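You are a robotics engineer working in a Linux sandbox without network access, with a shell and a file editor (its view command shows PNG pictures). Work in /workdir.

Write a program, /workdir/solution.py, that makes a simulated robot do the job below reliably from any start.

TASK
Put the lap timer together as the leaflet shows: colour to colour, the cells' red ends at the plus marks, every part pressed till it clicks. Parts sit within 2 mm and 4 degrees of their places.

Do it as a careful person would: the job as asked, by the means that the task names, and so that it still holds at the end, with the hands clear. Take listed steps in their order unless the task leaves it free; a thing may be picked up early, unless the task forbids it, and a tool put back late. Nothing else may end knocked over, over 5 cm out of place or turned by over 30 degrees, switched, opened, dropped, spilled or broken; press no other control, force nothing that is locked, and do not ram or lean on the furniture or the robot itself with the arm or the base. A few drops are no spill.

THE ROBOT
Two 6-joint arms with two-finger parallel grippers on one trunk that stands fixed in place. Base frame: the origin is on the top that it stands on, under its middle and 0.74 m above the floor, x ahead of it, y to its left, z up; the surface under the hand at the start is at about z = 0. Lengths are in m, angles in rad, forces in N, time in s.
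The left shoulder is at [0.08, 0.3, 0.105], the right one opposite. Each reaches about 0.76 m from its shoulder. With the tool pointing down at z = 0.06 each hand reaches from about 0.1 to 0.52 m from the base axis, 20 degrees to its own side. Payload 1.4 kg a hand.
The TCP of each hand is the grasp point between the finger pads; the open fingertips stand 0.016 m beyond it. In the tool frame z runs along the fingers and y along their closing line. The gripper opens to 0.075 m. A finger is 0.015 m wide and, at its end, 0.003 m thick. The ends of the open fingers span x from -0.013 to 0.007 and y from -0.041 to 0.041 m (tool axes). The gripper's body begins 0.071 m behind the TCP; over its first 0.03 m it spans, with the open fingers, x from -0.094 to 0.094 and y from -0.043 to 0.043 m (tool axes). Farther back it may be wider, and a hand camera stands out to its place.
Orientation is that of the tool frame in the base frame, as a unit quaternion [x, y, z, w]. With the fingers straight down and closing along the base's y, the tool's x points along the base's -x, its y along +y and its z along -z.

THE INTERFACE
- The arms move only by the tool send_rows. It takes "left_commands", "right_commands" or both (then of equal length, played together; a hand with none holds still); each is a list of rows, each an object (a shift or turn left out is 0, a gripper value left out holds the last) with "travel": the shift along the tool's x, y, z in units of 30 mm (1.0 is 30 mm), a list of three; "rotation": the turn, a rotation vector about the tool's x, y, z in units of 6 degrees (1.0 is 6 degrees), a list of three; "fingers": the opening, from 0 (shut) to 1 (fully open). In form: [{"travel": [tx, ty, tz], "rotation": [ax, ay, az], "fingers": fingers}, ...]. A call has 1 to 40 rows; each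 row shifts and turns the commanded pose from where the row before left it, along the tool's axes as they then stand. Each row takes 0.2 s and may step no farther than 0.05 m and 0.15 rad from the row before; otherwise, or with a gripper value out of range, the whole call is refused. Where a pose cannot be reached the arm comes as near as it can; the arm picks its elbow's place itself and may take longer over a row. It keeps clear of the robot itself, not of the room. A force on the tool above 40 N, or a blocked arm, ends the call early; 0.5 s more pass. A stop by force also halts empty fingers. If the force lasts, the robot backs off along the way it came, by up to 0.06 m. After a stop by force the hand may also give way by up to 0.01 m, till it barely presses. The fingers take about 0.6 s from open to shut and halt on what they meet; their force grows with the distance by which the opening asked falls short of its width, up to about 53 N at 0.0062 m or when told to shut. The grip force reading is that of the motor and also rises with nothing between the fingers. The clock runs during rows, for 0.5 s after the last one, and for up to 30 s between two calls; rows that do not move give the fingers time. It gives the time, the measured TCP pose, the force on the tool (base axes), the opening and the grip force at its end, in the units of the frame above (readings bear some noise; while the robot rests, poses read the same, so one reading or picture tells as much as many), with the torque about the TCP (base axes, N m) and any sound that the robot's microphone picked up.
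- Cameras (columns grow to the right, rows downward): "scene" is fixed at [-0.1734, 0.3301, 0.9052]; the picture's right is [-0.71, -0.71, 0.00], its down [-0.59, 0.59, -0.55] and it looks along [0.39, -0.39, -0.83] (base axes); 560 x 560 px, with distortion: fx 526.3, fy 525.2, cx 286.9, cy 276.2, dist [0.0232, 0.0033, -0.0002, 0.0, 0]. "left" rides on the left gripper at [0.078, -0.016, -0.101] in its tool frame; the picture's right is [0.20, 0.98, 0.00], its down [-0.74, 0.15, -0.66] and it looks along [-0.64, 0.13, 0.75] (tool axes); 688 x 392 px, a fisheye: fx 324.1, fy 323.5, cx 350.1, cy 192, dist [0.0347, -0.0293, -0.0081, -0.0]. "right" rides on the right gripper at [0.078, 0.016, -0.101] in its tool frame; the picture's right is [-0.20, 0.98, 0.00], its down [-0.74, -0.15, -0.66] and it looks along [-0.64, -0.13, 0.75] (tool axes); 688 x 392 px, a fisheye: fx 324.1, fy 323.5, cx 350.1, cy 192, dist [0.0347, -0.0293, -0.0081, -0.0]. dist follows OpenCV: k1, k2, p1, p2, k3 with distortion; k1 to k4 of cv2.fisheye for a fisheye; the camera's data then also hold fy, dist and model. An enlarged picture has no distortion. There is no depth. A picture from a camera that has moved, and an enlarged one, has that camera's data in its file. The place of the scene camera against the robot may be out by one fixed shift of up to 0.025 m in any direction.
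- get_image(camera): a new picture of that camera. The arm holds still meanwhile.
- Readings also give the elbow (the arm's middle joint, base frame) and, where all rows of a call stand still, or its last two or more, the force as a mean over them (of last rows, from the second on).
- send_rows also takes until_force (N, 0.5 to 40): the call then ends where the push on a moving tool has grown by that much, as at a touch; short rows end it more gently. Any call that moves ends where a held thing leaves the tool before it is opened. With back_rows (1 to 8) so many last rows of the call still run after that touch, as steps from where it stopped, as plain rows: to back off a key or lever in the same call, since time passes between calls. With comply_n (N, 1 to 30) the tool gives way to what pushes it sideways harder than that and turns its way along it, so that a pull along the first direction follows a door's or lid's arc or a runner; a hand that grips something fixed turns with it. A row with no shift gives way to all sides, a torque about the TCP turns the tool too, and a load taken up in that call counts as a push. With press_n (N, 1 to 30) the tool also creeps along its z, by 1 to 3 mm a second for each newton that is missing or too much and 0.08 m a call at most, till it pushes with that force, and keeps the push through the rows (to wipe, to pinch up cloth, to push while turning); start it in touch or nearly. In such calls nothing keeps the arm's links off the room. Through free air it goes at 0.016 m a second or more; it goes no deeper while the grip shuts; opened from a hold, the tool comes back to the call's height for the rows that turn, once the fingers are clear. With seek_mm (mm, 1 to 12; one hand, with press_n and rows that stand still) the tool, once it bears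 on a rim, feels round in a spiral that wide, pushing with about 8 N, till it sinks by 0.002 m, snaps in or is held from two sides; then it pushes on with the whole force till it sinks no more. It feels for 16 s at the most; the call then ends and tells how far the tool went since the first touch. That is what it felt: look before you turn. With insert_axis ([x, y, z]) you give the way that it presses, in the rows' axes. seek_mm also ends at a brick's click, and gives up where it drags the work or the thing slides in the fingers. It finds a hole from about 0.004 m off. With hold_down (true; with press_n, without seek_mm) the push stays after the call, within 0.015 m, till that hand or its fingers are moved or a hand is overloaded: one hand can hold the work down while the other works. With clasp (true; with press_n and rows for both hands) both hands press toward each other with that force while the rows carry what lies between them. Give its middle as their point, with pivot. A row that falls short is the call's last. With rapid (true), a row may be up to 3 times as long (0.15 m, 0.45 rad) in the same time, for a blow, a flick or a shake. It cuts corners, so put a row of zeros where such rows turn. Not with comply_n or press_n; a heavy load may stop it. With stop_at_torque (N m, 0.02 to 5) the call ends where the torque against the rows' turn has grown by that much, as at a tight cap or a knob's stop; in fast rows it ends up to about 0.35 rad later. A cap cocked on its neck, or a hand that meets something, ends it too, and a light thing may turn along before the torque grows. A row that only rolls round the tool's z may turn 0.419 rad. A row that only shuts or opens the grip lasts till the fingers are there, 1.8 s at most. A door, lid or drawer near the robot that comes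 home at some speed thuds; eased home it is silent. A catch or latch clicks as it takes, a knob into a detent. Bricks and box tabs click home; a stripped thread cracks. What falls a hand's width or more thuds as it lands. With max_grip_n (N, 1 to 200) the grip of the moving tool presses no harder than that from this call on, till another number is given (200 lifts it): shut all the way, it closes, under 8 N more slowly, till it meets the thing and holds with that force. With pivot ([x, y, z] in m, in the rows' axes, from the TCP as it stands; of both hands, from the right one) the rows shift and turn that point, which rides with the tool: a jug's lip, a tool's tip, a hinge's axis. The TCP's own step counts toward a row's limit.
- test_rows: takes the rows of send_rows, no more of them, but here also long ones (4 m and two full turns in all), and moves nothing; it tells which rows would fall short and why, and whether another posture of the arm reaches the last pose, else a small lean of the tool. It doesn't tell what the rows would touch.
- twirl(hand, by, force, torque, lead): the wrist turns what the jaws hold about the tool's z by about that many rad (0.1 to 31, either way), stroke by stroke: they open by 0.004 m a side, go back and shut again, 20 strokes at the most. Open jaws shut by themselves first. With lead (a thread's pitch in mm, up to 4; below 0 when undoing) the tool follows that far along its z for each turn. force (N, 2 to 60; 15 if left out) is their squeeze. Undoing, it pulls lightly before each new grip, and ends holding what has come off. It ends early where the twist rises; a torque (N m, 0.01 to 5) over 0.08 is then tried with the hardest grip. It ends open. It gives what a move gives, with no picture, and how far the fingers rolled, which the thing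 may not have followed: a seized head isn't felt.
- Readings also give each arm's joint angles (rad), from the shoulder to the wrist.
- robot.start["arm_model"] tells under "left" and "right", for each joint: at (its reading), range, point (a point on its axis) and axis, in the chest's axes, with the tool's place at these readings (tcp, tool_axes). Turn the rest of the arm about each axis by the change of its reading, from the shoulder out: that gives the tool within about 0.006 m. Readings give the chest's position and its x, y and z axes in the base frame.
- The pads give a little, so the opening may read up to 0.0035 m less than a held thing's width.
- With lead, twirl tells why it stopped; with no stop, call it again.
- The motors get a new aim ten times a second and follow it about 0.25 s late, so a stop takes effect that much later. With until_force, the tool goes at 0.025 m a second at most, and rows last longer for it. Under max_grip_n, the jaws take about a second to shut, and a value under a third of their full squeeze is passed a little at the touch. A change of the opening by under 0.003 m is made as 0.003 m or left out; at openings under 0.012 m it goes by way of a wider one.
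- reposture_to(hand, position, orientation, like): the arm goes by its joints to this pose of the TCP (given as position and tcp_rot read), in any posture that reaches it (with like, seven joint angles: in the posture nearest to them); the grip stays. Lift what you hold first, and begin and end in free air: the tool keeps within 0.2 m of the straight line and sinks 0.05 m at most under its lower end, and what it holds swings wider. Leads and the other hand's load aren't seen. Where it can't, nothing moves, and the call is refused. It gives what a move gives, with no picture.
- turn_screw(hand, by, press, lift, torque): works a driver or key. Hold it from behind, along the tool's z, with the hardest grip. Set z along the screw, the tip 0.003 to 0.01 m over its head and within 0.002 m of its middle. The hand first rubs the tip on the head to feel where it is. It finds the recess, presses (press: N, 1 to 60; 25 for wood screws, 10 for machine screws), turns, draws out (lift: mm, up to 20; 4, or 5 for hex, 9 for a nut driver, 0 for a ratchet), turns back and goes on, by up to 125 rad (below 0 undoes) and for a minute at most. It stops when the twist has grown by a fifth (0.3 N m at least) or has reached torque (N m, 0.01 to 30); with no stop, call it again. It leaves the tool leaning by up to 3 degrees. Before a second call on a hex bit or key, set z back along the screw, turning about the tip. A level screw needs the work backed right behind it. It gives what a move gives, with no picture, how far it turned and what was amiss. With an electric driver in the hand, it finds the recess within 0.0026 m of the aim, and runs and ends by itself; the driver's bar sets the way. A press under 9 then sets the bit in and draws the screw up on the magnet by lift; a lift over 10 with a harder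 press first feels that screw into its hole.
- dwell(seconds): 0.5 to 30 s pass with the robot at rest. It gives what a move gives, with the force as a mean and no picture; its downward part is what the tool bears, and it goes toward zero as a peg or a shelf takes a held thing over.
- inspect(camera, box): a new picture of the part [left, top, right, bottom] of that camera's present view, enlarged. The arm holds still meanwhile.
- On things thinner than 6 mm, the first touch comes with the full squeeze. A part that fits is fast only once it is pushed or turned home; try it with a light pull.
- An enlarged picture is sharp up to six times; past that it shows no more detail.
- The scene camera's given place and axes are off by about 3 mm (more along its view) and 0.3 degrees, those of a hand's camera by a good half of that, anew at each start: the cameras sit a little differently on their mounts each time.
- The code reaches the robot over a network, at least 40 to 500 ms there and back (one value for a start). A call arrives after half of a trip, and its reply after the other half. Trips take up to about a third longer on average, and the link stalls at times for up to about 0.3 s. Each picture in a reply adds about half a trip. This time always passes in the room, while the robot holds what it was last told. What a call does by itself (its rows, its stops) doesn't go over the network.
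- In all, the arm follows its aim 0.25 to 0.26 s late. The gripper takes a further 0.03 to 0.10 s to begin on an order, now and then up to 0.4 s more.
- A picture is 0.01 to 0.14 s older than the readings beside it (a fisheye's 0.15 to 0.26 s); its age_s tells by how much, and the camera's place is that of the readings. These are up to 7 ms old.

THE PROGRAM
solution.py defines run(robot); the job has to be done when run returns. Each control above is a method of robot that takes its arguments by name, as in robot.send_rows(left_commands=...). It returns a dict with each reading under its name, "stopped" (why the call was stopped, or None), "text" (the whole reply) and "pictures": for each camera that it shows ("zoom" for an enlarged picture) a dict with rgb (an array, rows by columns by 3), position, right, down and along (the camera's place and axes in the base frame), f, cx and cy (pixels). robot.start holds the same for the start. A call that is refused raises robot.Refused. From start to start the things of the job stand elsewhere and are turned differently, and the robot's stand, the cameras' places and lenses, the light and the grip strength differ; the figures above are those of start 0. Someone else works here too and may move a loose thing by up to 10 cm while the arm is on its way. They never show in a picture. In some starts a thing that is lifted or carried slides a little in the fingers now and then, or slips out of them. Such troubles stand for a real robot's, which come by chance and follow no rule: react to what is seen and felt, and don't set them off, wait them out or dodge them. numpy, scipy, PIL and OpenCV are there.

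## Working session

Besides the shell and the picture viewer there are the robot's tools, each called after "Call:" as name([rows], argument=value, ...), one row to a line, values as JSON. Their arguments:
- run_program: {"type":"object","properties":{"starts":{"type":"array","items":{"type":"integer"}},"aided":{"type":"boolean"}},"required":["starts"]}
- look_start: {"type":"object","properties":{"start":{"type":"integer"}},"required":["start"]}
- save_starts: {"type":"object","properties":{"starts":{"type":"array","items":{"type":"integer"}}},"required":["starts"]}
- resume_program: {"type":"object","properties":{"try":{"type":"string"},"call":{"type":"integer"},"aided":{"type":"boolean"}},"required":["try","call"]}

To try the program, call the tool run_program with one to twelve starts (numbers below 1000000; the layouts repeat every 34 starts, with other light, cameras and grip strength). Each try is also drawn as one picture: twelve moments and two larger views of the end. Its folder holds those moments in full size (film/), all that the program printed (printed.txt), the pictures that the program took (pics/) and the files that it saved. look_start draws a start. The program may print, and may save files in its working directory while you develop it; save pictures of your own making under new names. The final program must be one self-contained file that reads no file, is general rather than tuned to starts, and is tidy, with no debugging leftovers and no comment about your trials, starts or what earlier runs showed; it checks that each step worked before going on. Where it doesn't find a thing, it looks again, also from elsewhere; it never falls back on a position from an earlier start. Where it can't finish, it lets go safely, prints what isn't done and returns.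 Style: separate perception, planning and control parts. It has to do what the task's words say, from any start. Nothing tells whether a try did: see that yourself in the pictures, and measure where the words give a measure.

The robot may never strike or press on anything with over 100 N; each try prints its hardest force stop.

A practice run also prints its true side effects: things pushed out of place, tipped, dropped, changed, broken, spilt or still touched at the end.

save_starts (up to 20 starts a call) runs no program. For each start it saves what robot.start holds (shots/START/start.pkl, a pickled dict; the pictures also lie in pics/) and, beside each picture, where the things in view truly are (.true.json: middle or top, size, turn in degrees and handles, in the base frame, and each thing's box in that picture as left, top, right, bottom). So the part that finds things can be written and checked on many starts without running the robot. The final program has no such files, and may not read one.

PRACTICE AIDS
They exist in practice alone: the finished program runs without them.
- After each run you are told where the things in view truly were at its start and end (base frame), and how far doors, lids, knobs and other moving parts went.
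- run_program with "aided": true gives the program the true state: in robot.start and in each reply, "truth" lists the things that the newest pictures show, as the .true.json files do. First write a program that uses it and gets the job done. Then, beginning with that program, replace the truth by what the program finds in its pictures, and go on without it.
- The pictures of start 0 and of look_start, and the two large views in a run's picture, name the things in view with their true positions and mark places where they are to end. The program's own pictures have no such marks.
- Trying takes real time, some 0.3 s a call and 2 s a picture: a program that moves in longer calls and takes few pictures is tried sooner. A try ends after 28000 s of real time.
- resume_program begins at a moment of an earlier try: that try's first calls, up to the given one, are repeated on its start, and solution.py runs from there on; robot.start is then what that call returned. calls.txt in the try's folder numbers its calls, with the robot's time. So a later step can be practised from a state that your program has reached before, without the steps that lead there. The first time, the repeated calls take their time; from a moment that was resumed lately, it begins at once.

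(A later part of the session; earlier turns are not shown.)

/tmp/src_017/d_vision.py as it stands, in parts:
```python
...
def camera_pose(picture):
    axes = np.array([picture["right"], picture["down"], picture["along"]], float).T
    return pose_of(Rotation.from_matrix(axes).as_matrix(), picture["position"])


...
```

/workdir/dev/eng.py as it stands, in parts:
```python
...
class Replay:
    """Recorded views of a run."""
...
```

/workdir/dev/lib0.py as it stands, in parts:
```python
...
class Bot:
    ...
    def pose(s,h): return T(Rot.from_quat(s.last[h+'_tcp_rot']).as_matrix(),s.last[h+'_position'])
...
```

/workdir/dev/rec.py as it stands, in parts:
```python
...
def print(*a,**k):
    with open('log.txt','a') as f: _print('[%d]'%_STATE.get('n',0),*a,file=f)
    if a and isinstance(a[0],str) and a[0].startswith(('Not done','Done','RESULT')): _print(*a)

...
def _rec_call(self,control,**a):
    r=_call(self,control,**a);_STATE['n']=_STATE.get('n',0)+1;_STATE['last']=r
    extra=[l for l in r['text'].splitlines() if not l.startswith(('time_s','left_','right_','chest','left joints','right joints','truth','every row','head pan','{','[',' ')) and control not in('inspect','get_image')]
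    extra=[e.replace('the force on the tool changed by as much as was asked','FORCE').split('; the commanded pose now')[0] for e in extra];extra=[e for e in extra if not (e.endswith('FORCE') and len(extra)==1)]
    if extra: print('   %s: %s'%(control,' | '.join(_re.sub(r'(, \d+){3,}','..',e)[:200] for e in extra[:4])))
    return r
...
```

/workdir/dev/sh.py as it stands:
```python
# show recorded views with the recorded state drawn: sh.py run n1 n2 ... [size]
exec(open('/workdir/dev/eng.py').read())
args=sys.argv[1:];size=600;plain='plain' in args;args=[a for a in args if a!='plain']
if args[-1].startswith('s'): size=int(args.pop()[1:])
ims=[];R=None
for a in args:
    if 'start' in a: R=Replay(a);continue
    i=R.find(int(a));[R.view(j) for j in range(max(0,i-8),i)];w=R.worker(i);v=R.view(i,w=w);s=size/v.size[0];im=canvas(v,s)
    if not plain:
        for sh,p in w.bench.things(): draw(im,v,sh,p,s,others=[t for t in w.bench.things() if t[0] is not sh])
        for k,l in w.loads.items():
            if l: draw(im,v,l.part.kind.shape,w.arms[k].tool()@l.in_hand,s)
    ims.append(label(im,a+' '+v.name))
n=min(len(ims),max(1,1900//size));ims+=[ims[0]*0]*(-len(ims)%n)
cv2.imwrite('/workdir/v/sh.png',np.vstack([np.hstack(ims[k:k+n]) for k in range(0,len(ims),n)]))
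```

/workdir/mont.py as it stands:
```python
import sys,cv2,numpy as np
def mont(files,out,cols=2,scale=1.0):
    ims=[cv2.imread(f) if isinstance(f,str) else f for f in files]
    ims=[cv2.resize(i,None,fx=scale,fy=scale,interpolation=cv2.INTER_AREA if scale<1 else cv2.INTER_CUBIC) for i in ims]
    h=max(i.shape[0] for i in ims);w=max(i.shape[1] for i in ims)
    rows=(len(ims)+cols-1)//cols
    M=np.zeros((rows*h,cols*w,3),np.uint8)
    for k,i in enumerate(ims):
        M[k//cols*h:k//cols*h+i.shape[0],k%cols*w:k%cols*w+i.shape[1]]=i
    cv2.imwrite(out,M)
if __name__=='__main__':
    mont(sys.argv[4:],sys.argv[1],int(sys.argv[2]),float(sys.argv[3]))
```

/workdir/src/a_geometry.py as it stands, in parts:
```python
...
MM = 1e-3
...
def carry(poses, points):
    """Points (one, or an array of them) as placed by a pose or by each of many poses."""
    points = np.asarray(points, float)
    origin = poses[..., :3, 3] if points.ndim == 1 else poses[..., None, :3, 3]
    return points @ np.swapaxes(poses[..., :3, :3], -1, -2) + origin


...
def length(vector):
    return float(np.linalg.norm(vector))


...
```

Call:
run_program(starts=[7,8,32,0])

```text
start 7: the program ran to its end; ended at 2208 s after 1041 calls; force stops 1, the hardest at 49 N; side effects: none; picture: runs/020_start7/film.png
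truly, at the start (base frame, m): red receiver middle [0.489, 0.487, 0.011], turned -89.0 degrees; yellow receiver middle [0.317, 0.345, 0.011], turned -140.0 degrees; green receiver middle [0.406, 0.182, 0.011], turned -44.0 degrees; blue receiver middle [0.406, 0.242, 0.011], turned 136.0 degrees; purple cell middle [0.29, -0.077, 0.009], turned 125.0 degrees; purple cell middle [0.147, -0.018, 0.013], turned -118.0 degrees; processor module middle [0.199, -0.182, 0.014], turned -76.0 degrees; grey timer lid middle [0.443, -0.242, 0.024], turned -16.0 degrees; red stub aerial middle [0.48, 0.15, 0.008], turned 56.0 degrees; yellow stub aerial middle [0.466, 0.398, 0.008], turned 111.0 degrees; green stub aerial middle [0.423, 0.127, 0.008], turned -15.0 degrees; blue stub aerial middle [0.315, 0.279, 0.008], turned -53.0 degrees; orange menu knob middle [0.236, -0.301, 0.008], turned -40.0 degrees; peg block middle [0.38, 0.385, 0.011], turned -90.0 degrees; timer base middle [0.3, 0.13, 0.016], turned -90.0 degrees; leaflet middle [0.609, 0.147, 0.133], turned -90.0 degrees
truly, at the end (base frame, m): red receiver middle [0.334, 0.202, 0.037], turned -90.0 degrees; yellow receiver middle [0.334, 0.154, 0.037], turned -90.0 degrees; green receiver middle [0.334, 0.106, 0.037], turned -90.0 degrees; blue receiver middle [0.334, 0.058, 0.037], turned -90.0 degrees; purple cell middle [0.266, 0.192, 0.026], turned -90.0 degrees; purple cell middle [0.266, 0.068, 0.027], turned -90.0 degrees; processor module middle [0.266, 0.129, 0.038], turned -90.0 degrees; grey timer lid middle [0.443, -0.242, 0.024], turned -16.0 degrees; red stub aerial middle [0.48, 0.15, 0.008], turned 56.0 degrees; yellow stub aerial middle [0.466, 0.398, 0.008], turned 111.0 degrees; green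 stub aerial middle [0.423, 0.127, 0.008], turned -15.0 degrees; blue stub aerial middle [0.315, 0.279, 0.008], turned -53.0 degrees; orange menu knob middle [0.236, -0.301, 0.008], turned -40.0 degrees; leaflet middle [0.609, 0.147, 0.133], turned -90.0 degrees; timer base middle [0.3, 0.13, 0.016], turned -90.0 degrees; peg block middle [0.38, 0.385, 0.011], turned -90.0 degrees
RESULT ['processor', 'lid', 'red aerial', 'yellow aerial', 'green aerial', 'blue aerial', 'knob'] troubles 6 cpu 479

start 8: the program ran to its end; ended at 688 s after 312 calls; force stops 0; side effects: none; picture: runs/020_start8/film.png
truly, at the start (base frame, m): red receiver middle [0.485, 0.264, 0.011], turned -26.0 degrees; yellow receiver middle [0.175, -0.166, 0.011], turned -67.0 degrees; green receiver middle [0.215, 0.02, 0.011], turned 113.0 degrees; blue receiver middle [0.124, 0.096, 0.011], turned 31.0 degrees; purple cell middle [0.161, -0.332, 0.009], turned 68.0 degrees; purple cell middle [0.294, -0.433, 0.009], turned -108.0 degrees; processor module middle [0.165, -0.408, 0.014], turned -34.0 degrees; grey timer lid middle [0.411, -0.442, 0.024], turned -89.0 degrees; red stub aerial middle [0.431, -0.234, 0.008], turned -40.0 degrees; yellow stub aerial middle [0.306, 0.223, 0.008], turned -172.0 degrees; green stub aerial middle [0.472, -0.094, 0.008], turned 78.0 degrees; blue stub aerial middle [0.464, -0.268, 0.008], turned 22.0 degrees; orange menu knob middle [0.23, -0.458, 0.008], turned 100.0 degrees; cell rest middle [0.257, -0.36, 0.004], turned -90.0 degrees; peg block middle [0.38, 0.085, 0.011], turned -90.0 degrees; timer base middle [0.3, -0.17, 0.016], turned -90.0 degrees
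truly, at the end (base frame, m): red receiver middle [0.334, -0.098, 0.037], turned -90.0 degrees; yellow receiver middle [0.334, -0.146, 0.037], turned -90.0 degrees; green receiver middle [0.334, -0.194, 0.037], turned -90.0 degrees; blue receiver middle [0.334, -0.242, 0.037], turned -90.0 degrees; purple cell middle [0.161, -0.332, 0.009], turned 68.0 degrees; purple cell middle [0.266, -0.108, 0.026], turned -90.0 degrees; processor module middle [0.165, -0.408, 0.014], turned -34.0 degrees; grey timer lid middle [0.411, -0.442, 0.024], turned -89.0 degrees; red stub aerial middle [0.431, -0.234, 0.008], turned -40.0 degrees; yellow stub aerial middle [0.306, 0.223, 0.008], turned -172.0 degrees; green stub aerial middle [0.472, -0.094, 0.008], turned 78.0 degrees; blue stub aerial middle [0.464, -0.268, 0.008], turned 22.0 degrees; orange menu knob middle [0.23, -0.458, 0.008], turned 100.0 degrees; cell rest middle [0.257, -0.36, 0.004], turned -90.0 degrees; timer base middle [0.3, -0.17, 0.016], turned -90.0 degrees; peg block middle [0.38, 0.085, 0.011], turned -90.0 degrees
RESULT gave up the cell has been taken up again and again
RESULT ['cell', 'processor', 'lid', 'red aerial', 'yellow aerial', 'green aerial', 'blue aerial', 'knob'] troubles 12 cpu 153

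start 32: the program ran to its end; ended at 2014 s after 871 calls; force stops 1, the hardest at 43 N; side effects: none; picture: runs/020_start32/film.png
truly, at the start (base frame, m): red receiver middle [0.227, 0.29, 0.011], turned 162.0 degrees; yellow receiver middle [0.289, 0.509, 0.011], turned 99.0 degrees; green receiver middle [0.119, 0.429, 0.011], turned 42.0 degrees; blue receiver middle [0.085, 0.151, 0.011], turned 62.0 degrees; purple cell middle [0.135, -0.023, 0.009], turned 96.0 degrees; purple cell middle [0.293, -0.048, 0.013], turned -104.0 degrees; processor module middle [0.198, -0.177, 0.014], turned 143.0 degrees; grey timer lid middle [0.457, -0.14, 0.024], turned 169.0 degrees; red stub aerial middle [0.178, 0.3, 0.008], turned -175.0 degrees; yellow stub aerial middle [0.464, 0.276, 0.008], turned 106.0 degrees; green stub aerial middle [0.437, 0.312, 0.008], turned 134.0 degrees; blue stub aerial middle [0.334, 0.355, 0.016], turned -114.0 degrees; orange menu knob middle [0.22, -0.121, 0.008], turned -83.0 degrees; peg block middle [0.364, 0.415, 0.011], turned -84.0 degrees; timer base middle [0.3, 0.13, 0.016], turned -90.0 degrees; leaflet middle [0.609, 0.17, 0.133], turned -90.0 degrees
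truly, at the end (base frame, m): red receiver middle [0.334, 0.203, 0.037], turned -90.0 degrees; yellow receiver middle [0.334, 0.156, 0.038], turned -89.0 degrees; green receiver middle [0.335, 0.107, 0.037], turned -89.0 degrees; blue receiver middle [0.335, 0.059, 0.037], turned -89.0 degrees; grey timer lid middle [0.301, 0.131, 0.037], turned -89.0 degrees; red stub aerial middle [0.178, 0.3, 0.008], turned -175.0 degrees; yellow stub aerial middle [0.342, 0.156, 0.081], turned 107.0 degrees; green stub aerial middle [0.437, 0.312, 0.008], turned 134.0 degrees; blue stub aerial middle [0.334, 0.355, 0.016], turned -114.0 degrees; orange menu knob middle [0.22, -0.121, 0.008], turned -83.0 degrees; timer base middle [0.301, 0.131, 0.016], turned -89.0 degrees; leaflet middle [0.609, 0.17, 0.133], turned -90.0 degrees; cell rest middle [0.267, -0.041, 0.004], turned -104.0 degrees; peg block middle [0.364, 0.415, 0.011], turned -84.0 degrees
RESULT ['red aerial', 'green aerial', 'blue aerial', 'knob'] troubles 12 cpu 391

start 0: the program ran to its end; ended at 943 s after 457 calls; force stops 1, the hardest at 46 N; side effects: none; picture: runs/020_start0/film.png
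truly, at the start (base frame, m): red receiver middle [0.162, 0.184, 0.011], turned 129.0 degrees; yellow receiver middle [0.422, -0.129, 0.011], turned -66.0 degrees; green receiver middle [0.554, 0.158, 0.011], turned -6.0 degrees; blue receiver middle [0.295, 0.12, 0.011], turned 123.0 degrees; purple cell middle [0.093, -0.426, 0.009], turned -158.0 degrees; purple cell middle [0.228, -0.362, 0.013], turned -104.0 degrees; processor module middle [0.189, -0.567, 0.014], turned 135.0 degrees; grey timer lid middle [0.361, -0.532, 0.024], turned 25.0 degrees; red stub aerial middle [0.462, -0.088, 0.008], turned 90.0 degrees; yellow stub aerial middle [0.136, 0.253, 0.008], turned -143.0 degrees; green stub aerial middle [0.436, 0.071, 0.014], turned -43.0 degrees; blue stub aerial middle [0.204, 0.037, 0.008], turned 44.0 degrees; orange menu knob middle [0.117, -0.149, 0.008], turned 117.0 degrees; timer base middle [0.3, -0.17, 0.016], turned -90.0 degrees; peg block middle [0.384, 0.101, 0.011], turned -84.0 degrees; cell rest middle [0.203, -0.356, 0.004], turned -104.0 degrees
truly, at the end (base frame, m): red receiver middle [0.334, -0.098, 0.037], turned -90.0 degrees; yellow receiver middle [0.334, -0.146, 0.037], turned -90.0 degrees; green receiver middle [0.334, -0.194, 0.037], turned -90.0 degrees; blue receiver middle [0.334, -0.242, 0.037], turned -90.0 degrees; purple cell middle [0.093, -0.426, 0.009], turned -158.0 degrees; purple cell middle [0.266, -0.108, 0.027], turned -89.0 degrees; processor module middle [0.189, -0.567, 0.014], turned 135.0 degrees; grey timer lid middle [0.361, -0.532, 0.024], turned 25.0 degrees; red stub aerial middle [0.462, -0.088, 0.008], turned 90.0 degrees; green stub aerial middle [0.436, 0.071, 0.014], turned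 -43.0 degrees; blue stub aerial middle [0.204, 0.037, 0.008], turned 44.0 degrees; orange menu knob middle [0.117, -0.149, 0.008], turned 117.0 degrees; cell rest middle [0.202, -0.356, 0.004], turned -104.0 degrees; timer base middle [0.3, -0.17, 0.016], turned -90.0 degrees; peg block middle [0.384, 0.101, 0.011], turned -84.0 degrees
RESULT gave up the cell has been taken up again and again
RESULT ['cell', 'processor', 'lid', 'red aerial', 'yellow aerial', 'green aerial', 'blue aerial', 'knob'] troubles 14 cpu 221
```

```bash
cd /workdir; for r in 7 8 32 0; do echo "--- $r"; grep -E "Trouble|heard|stopped|RESULT|found|reach" runs/020_start$r/log.txt | grep -v "heard: snap" | sed -e 's/  */ /g' | cut -c1-150 | awk 'NR<=45'; done
```

```text
--- 7
[59] found [('yellow receiver', [328.0, 362.0, 12.0])] lost []
[62] found [('processor', [201.0, -183.0, 14.0]), ('knob', [237.0, -301.0, 8.0]), ('lid', [444.0, -243.0, 23.0]), ('cell', [292.0, -78.0, 9.0])] lost 
[65] found [('green receiver', [406.0, 183.0, 11.0]), ('red aerial', [480.0, 151.0, 9.0]), ('green aerial', [423.0, 129.0, 9.0])] lost []
[68] found [('blue aerial', [314.0, 283.0, 9.0]), ('blue receiver', [406.0, 246.0, 11.0]), ('yellow aerial', [466.0, 403.0, 8.0])] lost []
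[73] found [('red receiver', [490.0, 490.0, 11.0])] lost []
[89] found [('cell', [148.0, -18.0, 9.0])] lost []
[364] send_rows: stops so far: 1, the hardest at 49 N | stopped in row 5 (left hand): the force on the tool passed its limit at 49 N (the readings are
[393] send_rows: stops so far: 1, the hardest at 49 N | stopped in row 9 (right hand): FORCE
[399] found [('processor', [149.0, -232.0, 20.0])] lost []
[399] Trouble: the processor is not where it was seen
[407] send_rows: stops so far: 1, the hardest at 49 N | stopped in row 7 (right hand): FORCE
[413] send_rows: stops so far: 1, the hardest at 49 N | stopped in row 8 (right hand): FORCE
[437] send_rows: stops so far: 1, the hardest at 49 N | stopped in row 4 (right hand): FORCE
[438] send_rows: stops so far: 1, the hardest at 49 N | stopped in row 3 (right hand): FORCE
[439] send_rows: stops so far: 1, the hardest at 49 N | stopped in row 4 (right hand): FORCE
[440] send_rows: stops so far: 1, the hardest at 49 N | stopped in row 8 (right hand): FORCE
[441] send_rows: stops so far: 1, the hardest at 49 N | stopped in row 10 (right hand): FORCE
[449] Trouble: the processor is not on its seat
[494] found [('processor', [245.0, 133.0, 36.0])] lost []
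[500] Trouble: the processor is not where it was seen
[649] Trouble: the processor is nowhere to be seen
[704] test_rows: right hand would fall short: row 15.. (row 15: the arm would meet the robot's body; short by 0.02 m and 0.052 rad; another posture of
[724] test_rows: left hand would fall short: row 39, 40 (row 39: the arm would meet the robot's body; short by 0.005 m and 0.035 rad; no clear posture
[725] test_rows: left hand would fall short: row 39, 40 (row 39: the arm would meet the robot's body; short by 0.005 m and 0.035 rad; no clear posture
[726] test_rows: left hand would fall short: row 39, 40 (row 39: the arm would meet the robot's body; short by 0.005 m and 0.035 rad; no clear posture
[727] test_rows: left hand would fall short: row 40 (row 40: the arm would meet the robot's body; short by 0.004 m and 0.035 rad; no clear posture rea
[728] test_rows: left hand would fall short: row 40 (row 40: the arm would meet the robot's body; short by 0.008 m and 0.052 rad; no clear posture rea
[729] test_rows: left hand would fall short: row 40 (row 40: the arm would meet the robot's body; short by 0.007 m and 0.035 rad; no clear posture rea
[758] test_rows: right hand would fall short: row 9.. (row 9: the arm would meet the robot's body; short by 0.007 m and 0.017 rad; another posture of 
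[759] test_rows: right hand would fall short: row 14.. (row 14: the arm would meet the robot's body; short by 0.005 m and 0.017 rad; another posture o
[796] Trouble: the processor is nowhere to be seen
[850] test_rows: left hand would fall short: row 36.. (row 36: the arm would meet the robot's body; short by 0.01 m and 0.105 rad; no clear posture re
[851] test_rows: left hand would fall short: row 36.. (row 36: the arm would meet the robot's body; short by 0.01 m and 0.105 rad; no clear posture re
[852] test_rows: left hand would fall short: row 34.. (row 34: the arm would meet the robot's body; short by 0.006 m and 0.07 rad; no clear posture re
[853] test_rows: left hand would fall short: row 40 (row 40: the arm would meet the robot's body; short by 0.004 m and 0.035 rad; no clear posture rea
[854] test_rows: left hand would fall short: row 40 (row 40: the arm would meet the robot's body; short by 0.006 m and 0.122 rad; no clear posture rea
[855] test_rows: left hand would fall short: row 40 (row 40: the arm would meet the robot's body; short by 0.003 m and 0.017 rad; no clear posture rea
[858] test_rows: right hand would fall short: row 39 (row 39: the arm would meet the robot's body; short by 0.01 m and 0.0 rad; no clear posture reach
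[859] test_rows: right hand would fall short: row 40 (row 40: the arm would meet the robot's body; short by 0.011 m and 0.035 rad; no clear posture re
[860] test_rows: right hand would fall short: row 40 (row 40: the arm would meet the robot's body; short by 0.01 m and 0.017 rad; no clear posture rea
[861] test_rows: right hand would fall short: row 40 (row 40: the arm would meet the robot's body; short by 0.025 m and 0.052 rad; no clear posture re
[862] test_rows: right hand would fall short: row 40 (row 40: the arm would meet the robot's body; short by 0.008 m and 0.0 rad; no clear posture reac
[863] test_rows: right hand would fall short: row 40 (row 40: the arm would meet the robot's body; short by 0.01 m and 0.017 rad; no clear posture rea
[875] test_rows: left hand would fall short: row 40 (row 40: the arm would meet the robot's body; short by 0.006 m and 0.035 rad; no clear posture rea
[876] test_rows: left hand would fall short: row 40 (row 40: the arm would meet the robot's body; short by 0.006 m and 0.035 rad; no clear posture rea
--- 8
[59] found [('yellow receiver', [174.0, -169.0, 11.0]), ('green receiver', [216.0, 16.0, 11.0])] lost []
[62] found [('red aerial', [431.0, -240.0, 8.0]), ('green aerial', [473.0, -100.0, 9.0])] lost []
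[65] found [('blue aerial', [464.0, -275.0, 8.0])] lost []
[68] found [('lid', [410.0, -447.0, 26.0]), ('cell', [293.0, -437.0, 9.0])] lost []
[71] found [('yellow aerial', [308.0, 220.0, 9.0])] lost []
[79] found [('processor', [164.0, -415.0, 14.0]), ('knob', [229.0, -467.0, 8.0]), ('cell', [159.0, -339.0, 9.0])] lost []
[82] found [('red receiver', [487.0, 263.0, 11.0])] lost []
[98] found [('blue receiver', [123.0, 91.0, 11.0])] lost []
[282] Trouble: the hand can't be brought there
[282] Trouble: the hand can't be brought there
[282] Trouble: the hand can't be brought there
[282] Trouble: the hand can't be brought there
[285] found [] lost ['knob']
[310] Trouble: the hand can't be brought there
[310] Trouble: the cell has been taken up again and again
[310] Trouble: the hand can't be brought there
[310] Trouble: the hand can't be brought there
[310] Trouble: the hand can't be brought there
[310] Trouble: the hand can't be brought there
[310] Trouble: the hand can't be brought there
[310] Trouble: the cell has been taken up again and again
[310] RESULT gave up the cell has been taken up again and again
[312] RESULT ['cell', 'processor', 'lid', 'red aerial', 'yellow aerial', 'green aerial', 'blue aerial', 'knob'] troubles 12 cpu 153
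--- 32
[59] found [('yellow receiver', [285.0, 511.0, 11.0]), ('red aerial', [175.0, 301.0, 8.0]), ('red receiver', [224.0, 291.0, 11.0])] lost []
[64] found [('blue aerial', [334.0, 356.0, 9.0]), ('green aerial', [437.0, 314.0, 8.0])] lost []
[67] found [('green receiver', [118.0, 429.0, 11.0])] lost []
[72] found [('lid', [457.0, -140.0, 23.0])] lost []
[75] found [('cell', [293.0, -46.0, 10.0]), ('processor', [198.0, -177.0, 14.0]), ('cell', [135.0, -24.0, 10.0])] lost []
[94] found [('blue receiver', [82.0, 151.0, 11.0])] lost []
[135] found [('yellow aerial', [464.0, 277.0, 9.0])] lost []
[184] send_rows: stopped in row 21 (left hand): the held thing left the tool; the commanded pose is now the measured one
[184] Trouble: the left arm was stopped: stopped in row 21 (left hand): the held thing left the tool; the commanded pose is now the measured one
[191] found [('knob', [219.0, -124.0, 8.0])] lost []
[225] found [('green receiver', [335.0, 171.0, 43.0])] lost []
[231] Trouble: the green receiver is not where it was seen
[285] found [('green receiver', [334.0, 173.0, 43.0])] lost []
[353] send_rows: stopped in row 38 (left hand): the held thing left the tool; the commanded pose is now the measured one
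[353] Trouble: the left arm was stopped: stopped in row 38 (left hand): the held thing left the tool; the commanded pose is now the measured one
[357] found [('red receiver', [345.0, 278.0, 12.0])] lost []
[383] send_rows: stopped in row 7 (left hand): the held thing left the tool; the commanded pose is now the measured one
[383] Trouble: the left arm was stopped: stopped in row 7 (left hand): the held thing left the tool; the commanded pose is now the measured one
[387] found [('red receiver', [236.0, 307.0, 21.0])] lost []
[387] Trouble: the red receiver has been taken up again and again
[445] send_rows: stops so far: 1 | stopped in row 1 (right hand): the arm was blocked (hand on the robot's body); the commanded pose is now the measur
[445] Trouble: the right arm was stopped: stopped in row 1 (right hand): the arm was blocked (hand on the robot's body); the commanded pose is now the
[446] send_rows: stops so far: 2 | stopped in row 2 (right hand): the arm was blocked (arm near the robot's body); the commanded pose is now the measu
[447] test_rows: right hand would fall short: row 2.. (row 2: the arm would meet the robot's body; short by 0.015 m and 0.035 rad; another posture of 
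[448] test_rows: right hand would fall short: row 2.. (row 2: the arm would meet the robot's body; short by 0.016 m and 0.035 rad; another posture of 
[449] test_rows: right hand would fall short: row 2.. (row 2: the arm would meet the robot's body; short by 0.016 m and 0.035 rad; another posture of 
[450] test_rows: right hand would fall short: row 2.. (row 2: the arm would meet the robot's body; short by 0.024 m and 0.07 rad; another posture of t
[472] send_rows: stops so far: 2 | stopped in row 4 (left hand): FORCE
[489] send_rows: stops so far: 2 | stopped in row 9 (left hand): FORCE
[514] send_rows: stops so far: 2 | stopped in row 4 (left hand): FORCE
[541] send_rows: stops so far: 2 | stopped in row 2 (left hand): FORCE
[569] send_rows: stops so far: 2 | stopped in row 2 (left hand): FORCE
[579] Trouble: the processor is not where it was seen
[665] found [('processor', [195.0, -180.0, 14.0])] lost []
[679] send_rows: stops so far: 2 | stopped in row 9 (left hand): FORCE
[701] send_rows: stops so far: 2 | stopped in row 4 (left hand): FORCE
[710] found [('lid', [457.0, -140.0, 24.0])] lost []
[710] Trouble: the lid is not where it was seen
[733] send_rows: stops so far: 2 | stopped in row 7 (right hand): FORCE
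[754] send_rows: stops so far: 2 | stopped in row 9 (left hand): FORCE
[780] send_rows: stops so far: 2 | stopped in row 6 (right hand): FORCE
[781] send_rows: heard: pop | stops so far: 2 | stopped in row 4 (right hand): FORCE
[782] send_rows: stops so far: 2 | stopped in row 10 (right hand): FORCE
[784] send_rows: stops so far: 3, the hardest at 43 N | stopped in row 10 (right hand): the force on the tool passed its limit at 43 N (the readings a
[790] found [('yellow aerial', [337.0, 193.0, 52.0])] lost []
--- 0
[18] test_rows: left hand would fall short: row 26.. (row 26: the arm would meet the other arm; short by 0.003 m and 0.052 rad; no clear posture reach
[19] test_rows: left hand would fall short: row 29.. (row 29: the arm would meet the other arm; short by 0.003 m and 0.087 rad; no clear posture reach
[20] test_rows: left hand would fall short: row 32.. (row 32: the arm would meet the other arm; short by 0.003 m and 0.087 rad; no clear posture reach
[21] test_rows: left hand would fall short: row 35.. (row 35: the arm would meet the other arm; short by 0.009 m and 0.035 rad; no clear posture reach
[22] test_rows: left hand would fall short: row 37.. (row 37: the arm would meet the other arm; short by 0.005 m and 0.017 rad; no clear posture reach
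[23] test_rows: left hand would fall short: row 39, 40 (row 39: the arm would meet the other arm; short by 0.019 m and 0.052 rad; no clear posture rea
[62] found [('cell', [88.0, -425.0, 9.0]), ('lid', [356.0, -532.0, 27.0]), ('cell', [225.0, -361.0, 10.0])] lost []
[67] found [('blue aerial', [204.0, 38.0, 8.0]), ('blue receiver', [294.0, 121.0, 13.0]), ('green aerial', [437.0, 70.0, 9.0])] lost []
[70] found [('green receiver', [554.0, 161.0, 11.0])] lost []
[75] found [('yellow receiver', [424.0, -131.0, 11.0])] lost []
[81] found [('red receiver', [169.0, 194.0, 11.0]), ('yellow aerial', [143.0, 265.0, 9.0])] lost []
[89] found [('knob', [116.0, -148.0, 8.0])] lost []
[114] found [('red aerial', [466.0, -89.0, 9.0])] lost []
[157] found [('green receiver', [466.0, 142.0, 12.0])] lost []
[157] Trouble: the green receiver is not where it was seen
[280] send_rows: right hand out of reach, approached as far as the arm can: row 3 (row 3: the arm would meet the robot's body; short by 0.004 m and 0.
[281] send_rows: right hand out of reach, approached as far as the arm can: row 1 (row 1: the arm would meet the robot's body; short by 0.005 m and 0.
[282] send_rows: right hand out of reach, approached as far as the arm can: row 1 (row 1: the arm would meet the robot's body; short by 0.003 m and 0.
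[284] Trouble: the fingers did not get round the red receiver
[411] send_rows: right hand out of reach, approached as far as the arm can: row 2 (row 2: the arm would meet the robot's body; short by 0.004 m and 0.
[413] Trouble: the fingers did not get round the cell
[418] send_rows: stops so far: 1, the hardest at 46 N | stopped in row 4 (right hand): the force on the tool passed its limit at 46 N (the readings ar
[418] Trouble: the right arm was stopped: stopped in row 4 (right hand): the force on the tool passed its limit at 46 N (the readings are from after t
[420] send_rows: stops so far: 2, the hardest at 46 N | stopped in row 5 (right hand): the arm was blocked (hand on the robot's body); the commanded p
[420] Trouble: the right arm was stopped: stopped in row 5 (right hand): the arm was blocked (hand on the robot's body); the commanded pose is now the
[422] send_rows: right hand out of reach, approached as far as the arm can: row 4 (row 4: the arm would meet the robot's body; short by 0.003 m and 0.
[428] send_rows: right hand out of reach, approached as far as the arm can: row 3 (row 3: the arm would meet the robot's body; short by 0.004 m and 0.
[430] Trouble: the fingers did not get round the cell
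[433] send_rows: right hand out of reach, approached as far as the arm can: row 18 (row 18: the arm would meet the robot's body; short by 0.015 m and 
[435] Trouble: the right arm does not follow
[435] Trouble: the cell has been taken up again and again
[439] Trouble: the right arm does not follow
[443] Trouble: the right arm does not follow
[447] Trouble: the right arm does not follow
[451] Trouble: the right arm does not follow
[455] Trouble: the right arm does not follow
[455] Trouble: the cell has been taken up again and again
[455] RESULT gave up the cell has been taken up again and again
[457] RESULT ['cell', 'processor', 'lid', 'red aerial', 'yellow aerial', 'green aerial', 'blue aerial', 'knob'] troubles 14 cpu 221
```

```bash
cd /workdir && sed -i "s/'every row','head pan',/'every row','head pan','stops so far',/" dev/rec.py && cat > dev/lg.sh <<'E'
#!/bin/bash
# compact log: lg.sh run [from-call] [to-call]
awk -v a=${2:-0} -v b=${3:-99999} '{n=substr($1,2,length($1)-2)+0; if(n>=a&&n<=b) print}' /workdir/runs/$1/log.txt | grep -v -E "stops so far[^|]*\| stopped in row [0-9]+ \([a-z]+ hand\): FORCE|stops so far[^|]*$" | sed -e 's/stops so far[^|]*| //' -e 's/  */ /g' -e 's/\[ /[/g' -e 's/ \]/]/g' -e 's/; the commanded pose.*//' | cut -c1-${W:-170}
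E
W=150 dev/lg.sh 020_start32 703 900
```

```text
[704] == lid loose t 1662 cpu 357
[709] examine lid [5299] q0.15 f0.68 None
[710] found [('lid', [457.0, -140.0, 24.0])] lost []
[710] Trouble: the lid is not where it was seen
[710] == lid loose t 1671 cpu 358
[713] examine lid [21119] q0.95 f0.99 [0.9 -1.9 0.4 0.1 -0. -0.3]
[713] take lid right cost 1.5 tool [0.456 -0.141 0.051] [-0.347 0.002 -0.938] w 0.013 0.027
[719] sank False [0.7 0.8 -0. 0.1 0.4 0.1] width 0.0136
[721] in hand 17080 q0.93 f0.98 [1.4 -0.4 0.6 0.1 0.1 -0.]
[721] == lid held t 1687 cpu 359
[724] timer 0.75 101 [-2.8 2. -1.3 0. 0.2 -0.1] [0.99 0.45 1.09 0.45 0.95 0.49]
[726] seat lid right cost 0.9 tool [0.299 0.13 0.063] [-0.335 0. -0.942] w 0.013 0.027
[727] in hand 17753 q0.95 f0.98 [1.6 1. 6.3 -0.2 -1.2 0.1]
[727] off by [1.8 -1.3 25.2 1.2 -0. -0.2]
[728] off by [-0.4 1. -1.1 0. 0.5 0.3]
[732] above [0.7 -0.5 20.8 -0.6 0. -0.1]
[733] touch [0.9 -0.9 3.5 -0.4 -0.2 -0.1] False
[735] seek [0.6 -0.8 1.1 0. -0.7 0.9] False
[736] press 10 [0.6 -1.1 0.8 0.7 -1.2 0.6] True
[738] == yellow aerial loose t 1734 cpu 364
[743] examine yellow aerial [1035, 1033, 1033, -285, -216, -264] q0.87 f0.98 [0.5 -0.3 0.4 -0.2 0.4 0.2]
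[743] take yellow aerial left cost 3.8 tool [0.447 0.27 0.018] [-0.212 0. -0.977] w 0.014 0.028
[749] sank False [0.5 -0.8 -0.8 0. -0.1 0.1] width 0.0126
[751] in hand 320 q0.55 f0.86 [0.5 0.2 -0.5 0.1 -0.5 0.4]
[751] == yellow aerial held t 1756 cpu 366
[753] set down left cost 3.5 tool [0.44 0.179 0.016] [-0.213 0. -0.977] up [0.999 0. 0.04]
[756] == yellow aerial loose t 1771 cpu 367
[761] examine yellow aerial [450, 429, 130, 22, -150, -187] q0.63 f0.88 [-1.6 -0.4 2.1 -0.8 0. -0.]
[761] take yellow aerial right cost 1.1 tool [0.439 0.135 0.019] [-0.668 0. -0.744] w 0.018 0.032
[767] sank False [1.2 0.9 0.2 -0.1 -0.2 0.1] width 0.0163
[769] in hand 290 q0.74 f0.91 [6.1 -0.6 5.8 0.2 8. 0.2]
[769] == yellow aerial held t 1794 cpu 368
[771] seat yellow aerial right cost 0.6 tool [0.332 0.153 0.107] [0.602 0.006 -0.798] w 0.018 0.032
[772] in hand 295 q0.73 f0.95 [-0.6 0.3 -1. 0.1 -0.5 0.1]
[773] timer 0.87 417 [-0.1 0.5 1.4 -0. -0.1 0.2] [0.21 0.1 0.47 0.23 0.42 0.05]
[773] off by [-1.9 -2.8 -2.1 0.4 0.7 -0.]
[775] timer 0.86 385 [-0.5 0.9 1.1 -0.1 -0. 0.2] [0.24 0.1 0.49 0.23 0.48 0.06]
[775] off by [0.8 0.4 2.4 0.2 -0.2 0.]
[779] above [-0.3 0.5 16.7 0.2 0.1 0.1]
[780] touch [-0.7 0.3 -1.4 0.2 -0.4 0.] False
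[781] press 10 [-1. 0. -2. 0.1 -1.4 0.1] False
[782] press 16 [5.9 -1.3 -4.4 0.5 -7.3 -1.] False
[783] press 24 [14.8 -2.2 -14.6 1.3 -14.2 -2.9] False
[784] send_rows: stopped in row 10 (right hand): the force on the tool passed its limit at 43 N (the readings are from after the stop)
[784] press 33 [16.5 -0.2 -10.1 -0.7 -19.2 -1.2] False
[786] == yellow aerial placed t 1826 cpu 370
[789] examine yellow aerial [180, -370, 213, -541, -697, -403, -527, -609, -610] q1.00 f0.80 None
[790] found [('yellow aerial', [337.0, 193.0, 52.0])] lost []
[790] Trouble: the yellow aerial is not on its seat
[790] == yellow aerial loose t 1828 cpu 373
[795] examine yellow aerial [1027, 1006, 1033, -344, -421, -666, -640, -158, -659] q0.83 f0.89 [-2.4 -2.3 -1.3 11.2 1. 1.1]
[795] take yellow aerial left cost 3.8 tool [0.361 0.194 0.063] [0.116 0. -0.993] w 0.018 0.032
[801] sank False [-0.3 0.2 1.2 0.3 -0.1 0.4] width 0.0163
[803] in hand 1001 q0.84 f0.91 [0.7 -0.7 -0.6 0.2 1.1 -0.7]
[803] == yellow aerial held t 1858 cpu 376
[805] set down left cost 3.8 tool [0.236 0.324 0.02] [0.134 0. -0.991] up [0.999 0. 0.04]
[808] == yellow aerial loose t 1872 cpu 378
[811] examine yellow aerial [651, 661, 61, 197, -677, -222] q0.75 f0.92 [-1.4 0.5 -1.5 0.2 0.2 -0.4]
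[811] take yellow aerial left cost 1.4 tool [0.233 0.327 0.019] [-0.608 0. -0.794] w 0.018 0.032
[817] sank False [-0.1 0.5 -0.9 0.1 -0.2 -0.1] width 0.016
[819] in hand 250 q0.61 f0.79 [-0. 0.2 0.9 -0.3 0.3 -0.3]
[819] == yellow aerial held t 1894 cpu 380
[821] send_rows: stopped in row 10 (left hand): the held thing left the tool
[821] Trouble: the left arm was stopped: stopped in row 10 (left hand): the held thing left the tool
[822] == yellow aerial loose t 1900 cpu 381
[825] found [('yellow aerial', [310.0, 266.0, 8.0])] lost []
[825] == yellow aerial loose t 1907 cpu 384
[828] examine yellow aerial [564, 568, 173, -57, 103, -136] q0.72 f0.92 [1.1 0.6 -1.7 0.1 0.1 -0.2]
[828] take yellow aerial left cost 1.5 tool [0.288 0.289 0.018] [-0.68 -0. -0.733] w 0.018 0.032
[834] sank False [0.6 0.7 1. -0.3 0.1 0.1] width 0.0163
[836] in hand 231 q0.61 f0.90 [6.8 -0.5 6.7 -0.1 8.4 -0.1]
[836] == yellow aerial held t 1930 cpu 386
[838] seat yellow aerial left cost 0.4 tool [0.341 0.164 0.109] [0.597 0. -0.802] w 0.018 0.032
[839] in hand 214 q0.56 f0.78 [-6.9 1.4 -4.3 -0. -7.9 -0.]
[840] timer 0.93 345 [0.5 -0. -0.2 0.1 -0.5 0.3] [0.32 0.17 0.49 0.35 0.61 0.08]
[840] off by [-1.9 8.5 -0.5 8.2 0.7 0.1]
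[842] timer 0.95 359 [0.8 1. -0.2 0.1 -0.4 0.5] [0.29 0.2 0.44 0.34 0.54 0.08]
[842] off by [0.3 -0.5 -1.6 0.3 -0.1 0.]
[846] above [0.7 -0.6 16.1 0.1 -0.2 -0.2]
[847] touch [1. -2.1 14.6 -1. -0.5 -0.] False
[849] seek [1.9 -2.3 10.3 -5.9 -1. -0.5] False
[849] Trouble: the yellow aerial did not go into its seat
[851] == yellow aerial held t 1971 cpu 388
[853] seat yellow aerial left cost 0.6 tool [0.342 0.164 0.109] [0.701 -0. -0.713] w 0.018 0.032
[854] in hand 314 q0.60 f0.85 [-4.9 0.3 -6.2 -0. -7.7 -0.]
[855] timer 0.95 390 [-0.1 -0.2 0.3 0.2 -0.4 0.1] [0.28 0.17 0.41 0.29 0.54 0.08]
[855] off by [-2.4 20.8 -17.7 13.4 1.1 0.2]
[855] Trouble: the left arm does not follow
[857] == yellow aerial held t 1978 cpu 389
[859] seat yellow aerial left cost 0.8 tool [0.342 0.165 0.107] [0.791 -0.001 -0.612] w 0.018 0.032
[860] in hand 266 q0.58 f0.79 [-0.2 0.1 0. -0. 0. -0.1]
[861] timer 0.91 308 [0.4 1.3 0.1 0.2 -0.4 0.5] [0.29 0.26 0.46 0.37 0.53 0.08]
[861] off by [-0.3 -1.4 -0.2 -0.1 0.6 0.]
[865] above [0.2 0.4 16.5 -0. -0. 0.]
[866] touch [0.2 -1. 4.3 -1.3 0.3 0.3] False
[868] seek [0.3 5.2 -0.7 -7.5 0.2 0.4] False
[869] press 10 [0.6 3.4 0.8 -11.6 0.5 1.2] True
[871] == green aerial loose t 2014 cpu 391
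[871] RESULT ['red aerial', 'green aerial', 'blue aerial', 'knob'] troubles 12 cpu 391
```

```bash
cd /workdir && grep -n "^\[78[0-4]\]\|^\[86[6-9]\]" runs/020_start32/log.txt | cut -c1-260; python dev/sh.py 020_start32 769 772 775 836 839 848 854 860 867 s600
```

```text
453:[780]    send_rows: stops so far: 2 | stopped in row 6 (right hand): FORCE
454:[780]    touch [-0.7  0.3 -1.4  0.2 -0.4  0. ] False
455:[781]    send_rows: heard: pop | stops so far: 2 | stopped in row 4 (right hand): FORCE
456:[781]    press 10 [-1.   0.  -2.   0.1 -1.4  0.1] False
457:[782]    send_rows: stops so far: 2 | stopped in row 10 (right hand): FORCE
458:[782]    press 16 [ 5.9 -1.3 -4.4  0.5 -7.3 -1. ] False
459:[783]    send_rows: stops so far: 2
460:[783]    press 24 [ 14.8  -2.2 -14.6   1.3 -14.2  -2.9] False
461:[784]    send_rows: stops so far: 3, the hardest at 43 N | stopped in row 10 (right hand): the force on the tool passed its limit at 43 N (the readings are from after the stop); the commanded pose is now the measured one
462:[784]    press 33 [ 16.5  -0.2 -10.1  -0.7 -19.2  -1.2] False
564:[866]    send_rows: stops so far: 3, the hardest at 43 N | stopped in row 6 (left hand): FORCE
565:[866]    touch [ 0.2 -1.   4.3 -1.3  0.3  0.3] False
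566:[868]    send_rows: the left tool went since the first touch: [-0.0008, 0.0039, -0.002] | stops so far: 3, the hardest at 43 N
567:[868]    seek [ 0.3  5.2 -0.7 -7.5  0.2  0.4] False
568:[869]    send_rows: heard: snap | stops so far: 3, the hardest at 43 N | stopped in row 6 (left hand): FORCE
569:[869]    press 10 [  0.6   3.4   0.8 -11.6   0.5   1.2] True
```

View /workdir/v/sh.png

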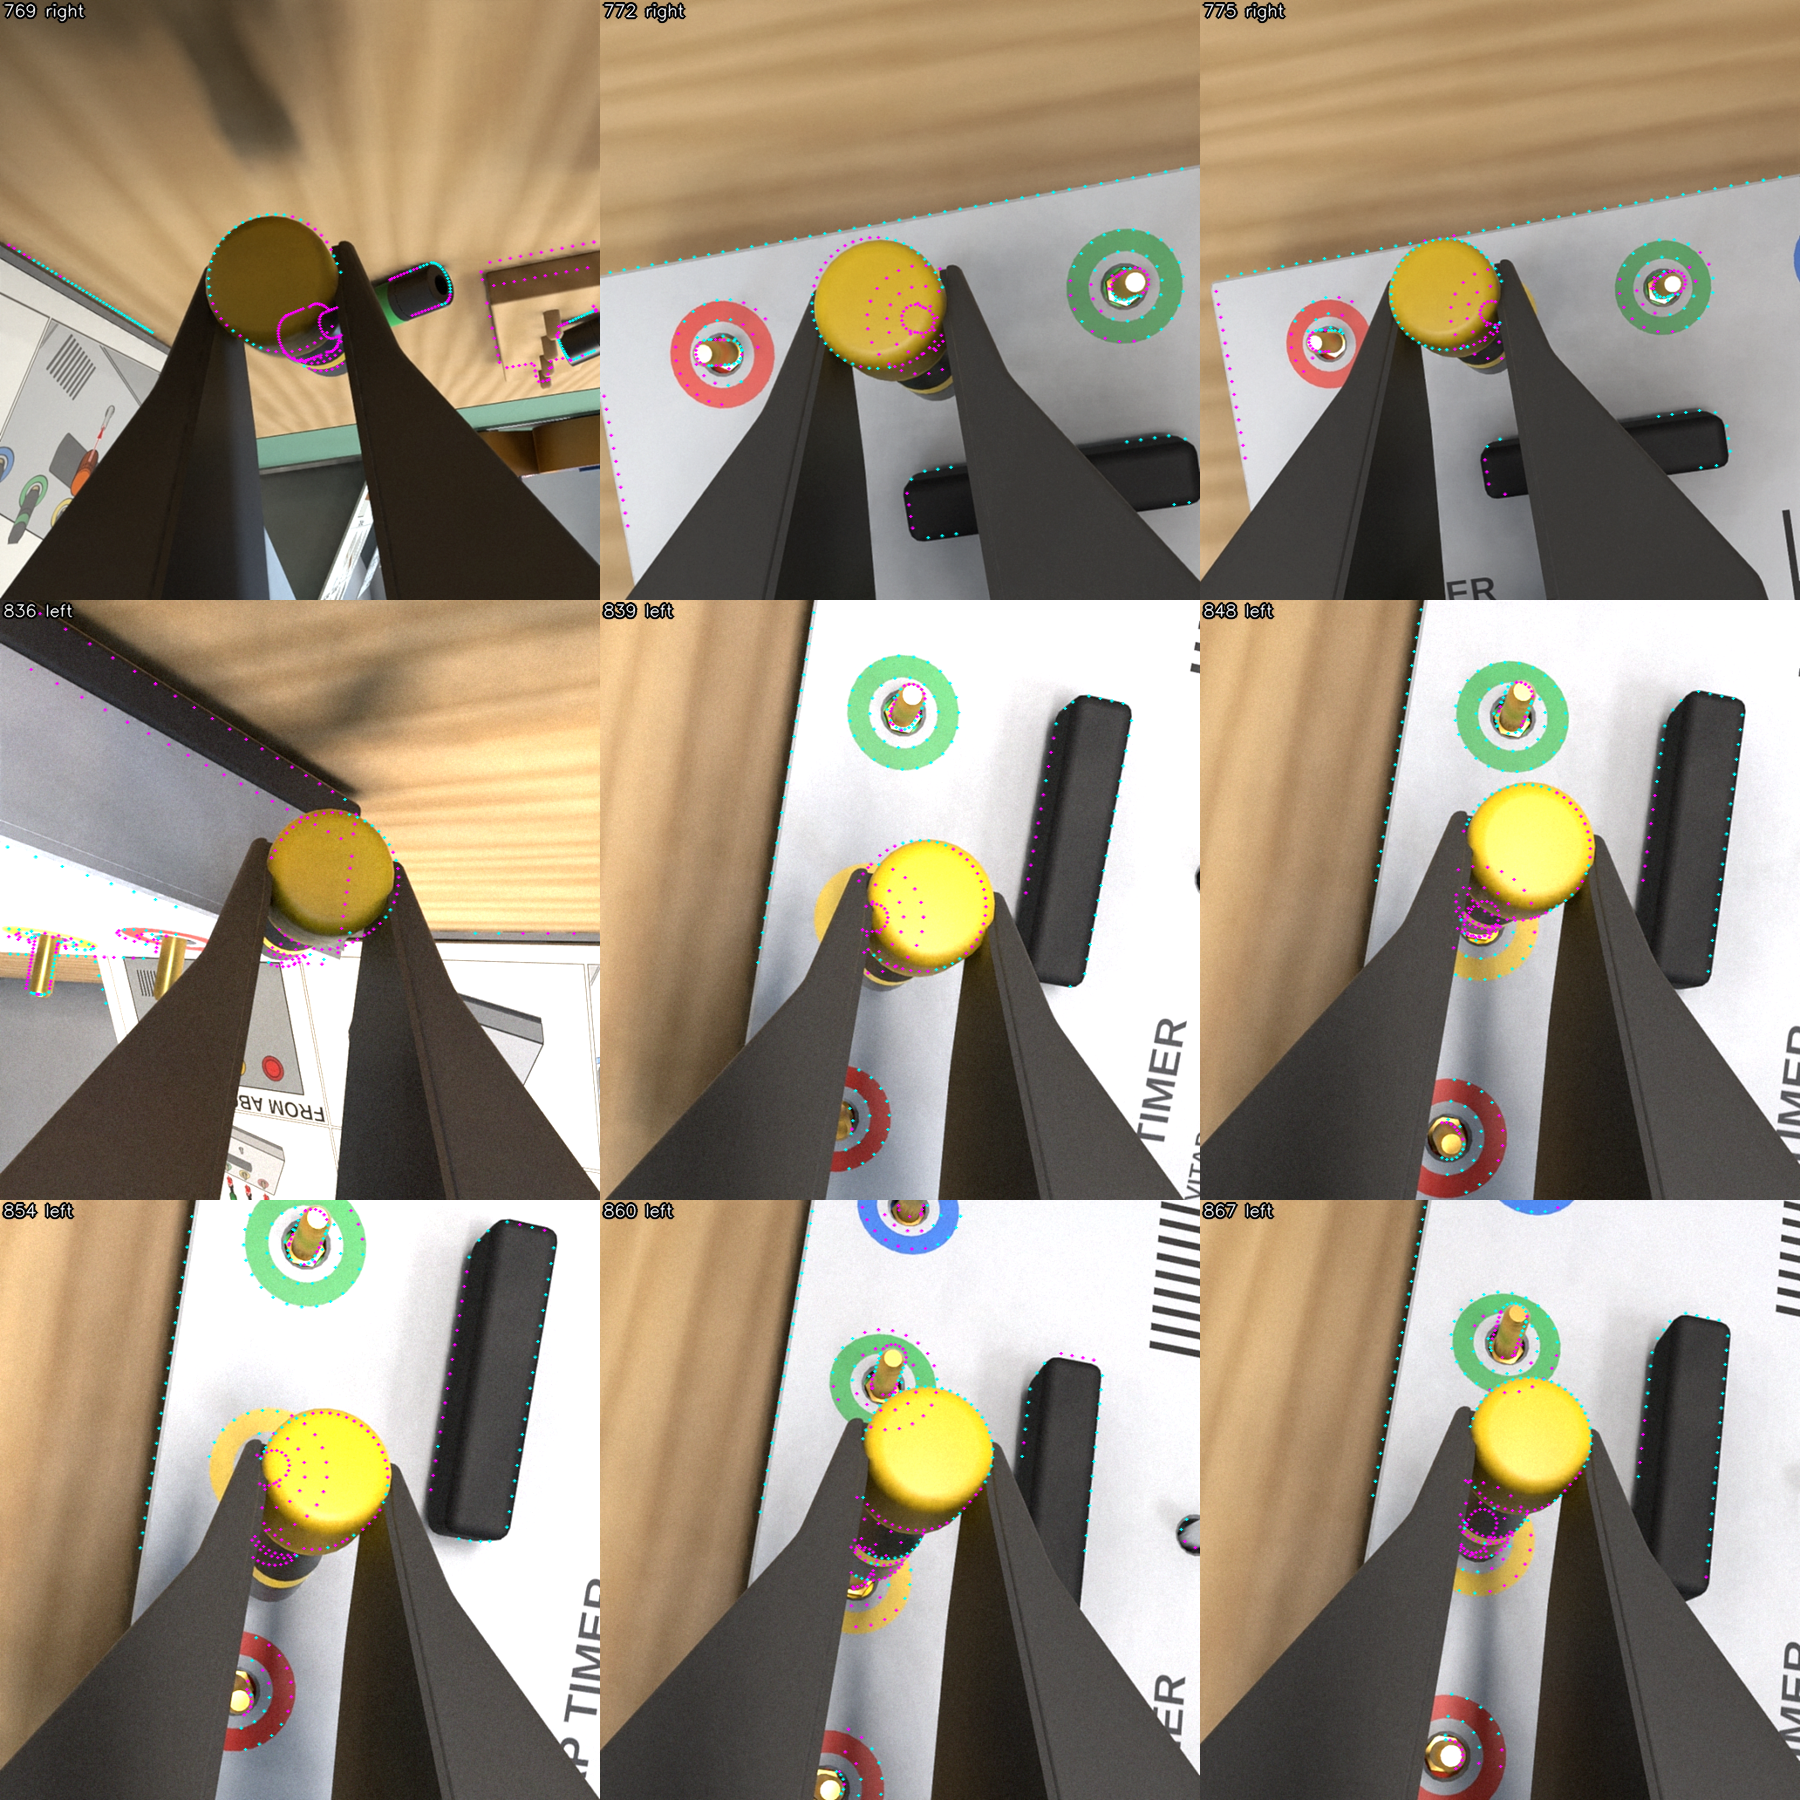

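```bash
cd /workdir && ls runs/020_start32/film runs/020_start32/pics | head -30; cat start0/pics/000_scene.json | head -c 1500; python - <<'E'
exec(open('/workdir/dev/eng.py').read())
import glob
best=[]
for run in ('020_start32','020_start7','019_start7','020_start8','020_start0'):
    R=Replay(run)
    for i,r in enumerate(R.recs):
        if 'LEAFLET' not in r['fixtures'] or r['name']=='scene': continue
        p=r['p'];C=camera_pose(p);P=carry(r['fixtures']['LEAFLET'],np.array([(x,-96.5+.5*s,2+.866*s) for x in np.linspace(-200,200,9) for s in np.linspace(10,290,7)])*MM)
        L=(P-C[:3,3])@C[:3,:3];px=L[:,:2]/np.maximum(L[:,2:],1e-3)*p['f']+(p['cx'],p['cy']);ok=(L[:,2]>0)&(px>0).all(1)&(px<2*np.array([p['cx'],p['cy']])).all(1)
        best.append((float(np.sum(ok*np.minimum(p['f']/np.linalg.norm(L,axis=1)/1000,2.5)**2)),run,r['n'],R.files[i]))
best.sort(reverse=True)
for b in best[:8]: print(b)
ims=[cv2.resize(cv2.imread(b[3]),(900,900)) for b in best[:4]]
cv2.imwrite('v/a.png',np.vstack([np.hstack(ims[:2]),np.hstack(ims[2:])]))
E
```

```text
runs/020_start32/film:
00_0s.png
01_64s.png
02_117s.png
03_206s.png
04_326s.png
05_461s.png
06_707s.png
07_931s.png
08_1158s.png
09_1428s.png
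10_1671s.png
11_2014s.png

runs/020_start32/pics:
000_left.json
000_left.png
000_right.json
000_right.png
000_scene.json
000_scene.png
006_zoom.json
006_zoom.png
010_zoom.json
010_zoom.png
014_zoom.json
014_zoom.png
018_zoom.json
018_zoom.png
022_zoom.json
{"position": [-0.1734, 0.3301, 0.9052], "right": [-0.7053, -0.7089, 0.0], "down": [-0.5909, 0.5879, -0.5524], "along": [0.3916, -0.3896, -0.8336], "f": 526.3, "cx": 286.9, "cy": 276.2, "fy": 525.2, "dist": [0.0232, 0.0033, -0.0002, 0.0, 0], "model": "radial", "age_s": 0.059}(178.72224449956903, '020_start0', 342, '/workdir/runs/020_start0/pics/388_zoom.png')
(170.58105451520316, '020_start32', 836, '/workdir/runs/020_start32/pics/898_zoom.png')
(157.89627555190668, '020_start7', 208, '/workdir/runs/020_start7/pics/245_zoom.png')
(148.0861676102445, '020_start7', 796, '/workdir/runs/020_start7/pics/858_zoom.png')
(144.7559783104989, '019_start7', 686, '/workdir/runs/019_start7/pics/745_zoom.png')
(143.09257637638342, '020_start7', 189, '/workdir/runs/020_start7/pics/225_zoom.png')
(139.06276000699336, '019_start7', 1169, '/workdir/runs/019_start7/pics/1239_zoom.png')
(138.95996550998936, '019_start7', 1000, '/workdir/runs/019_start7/pics/1067_zoom.png')
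```

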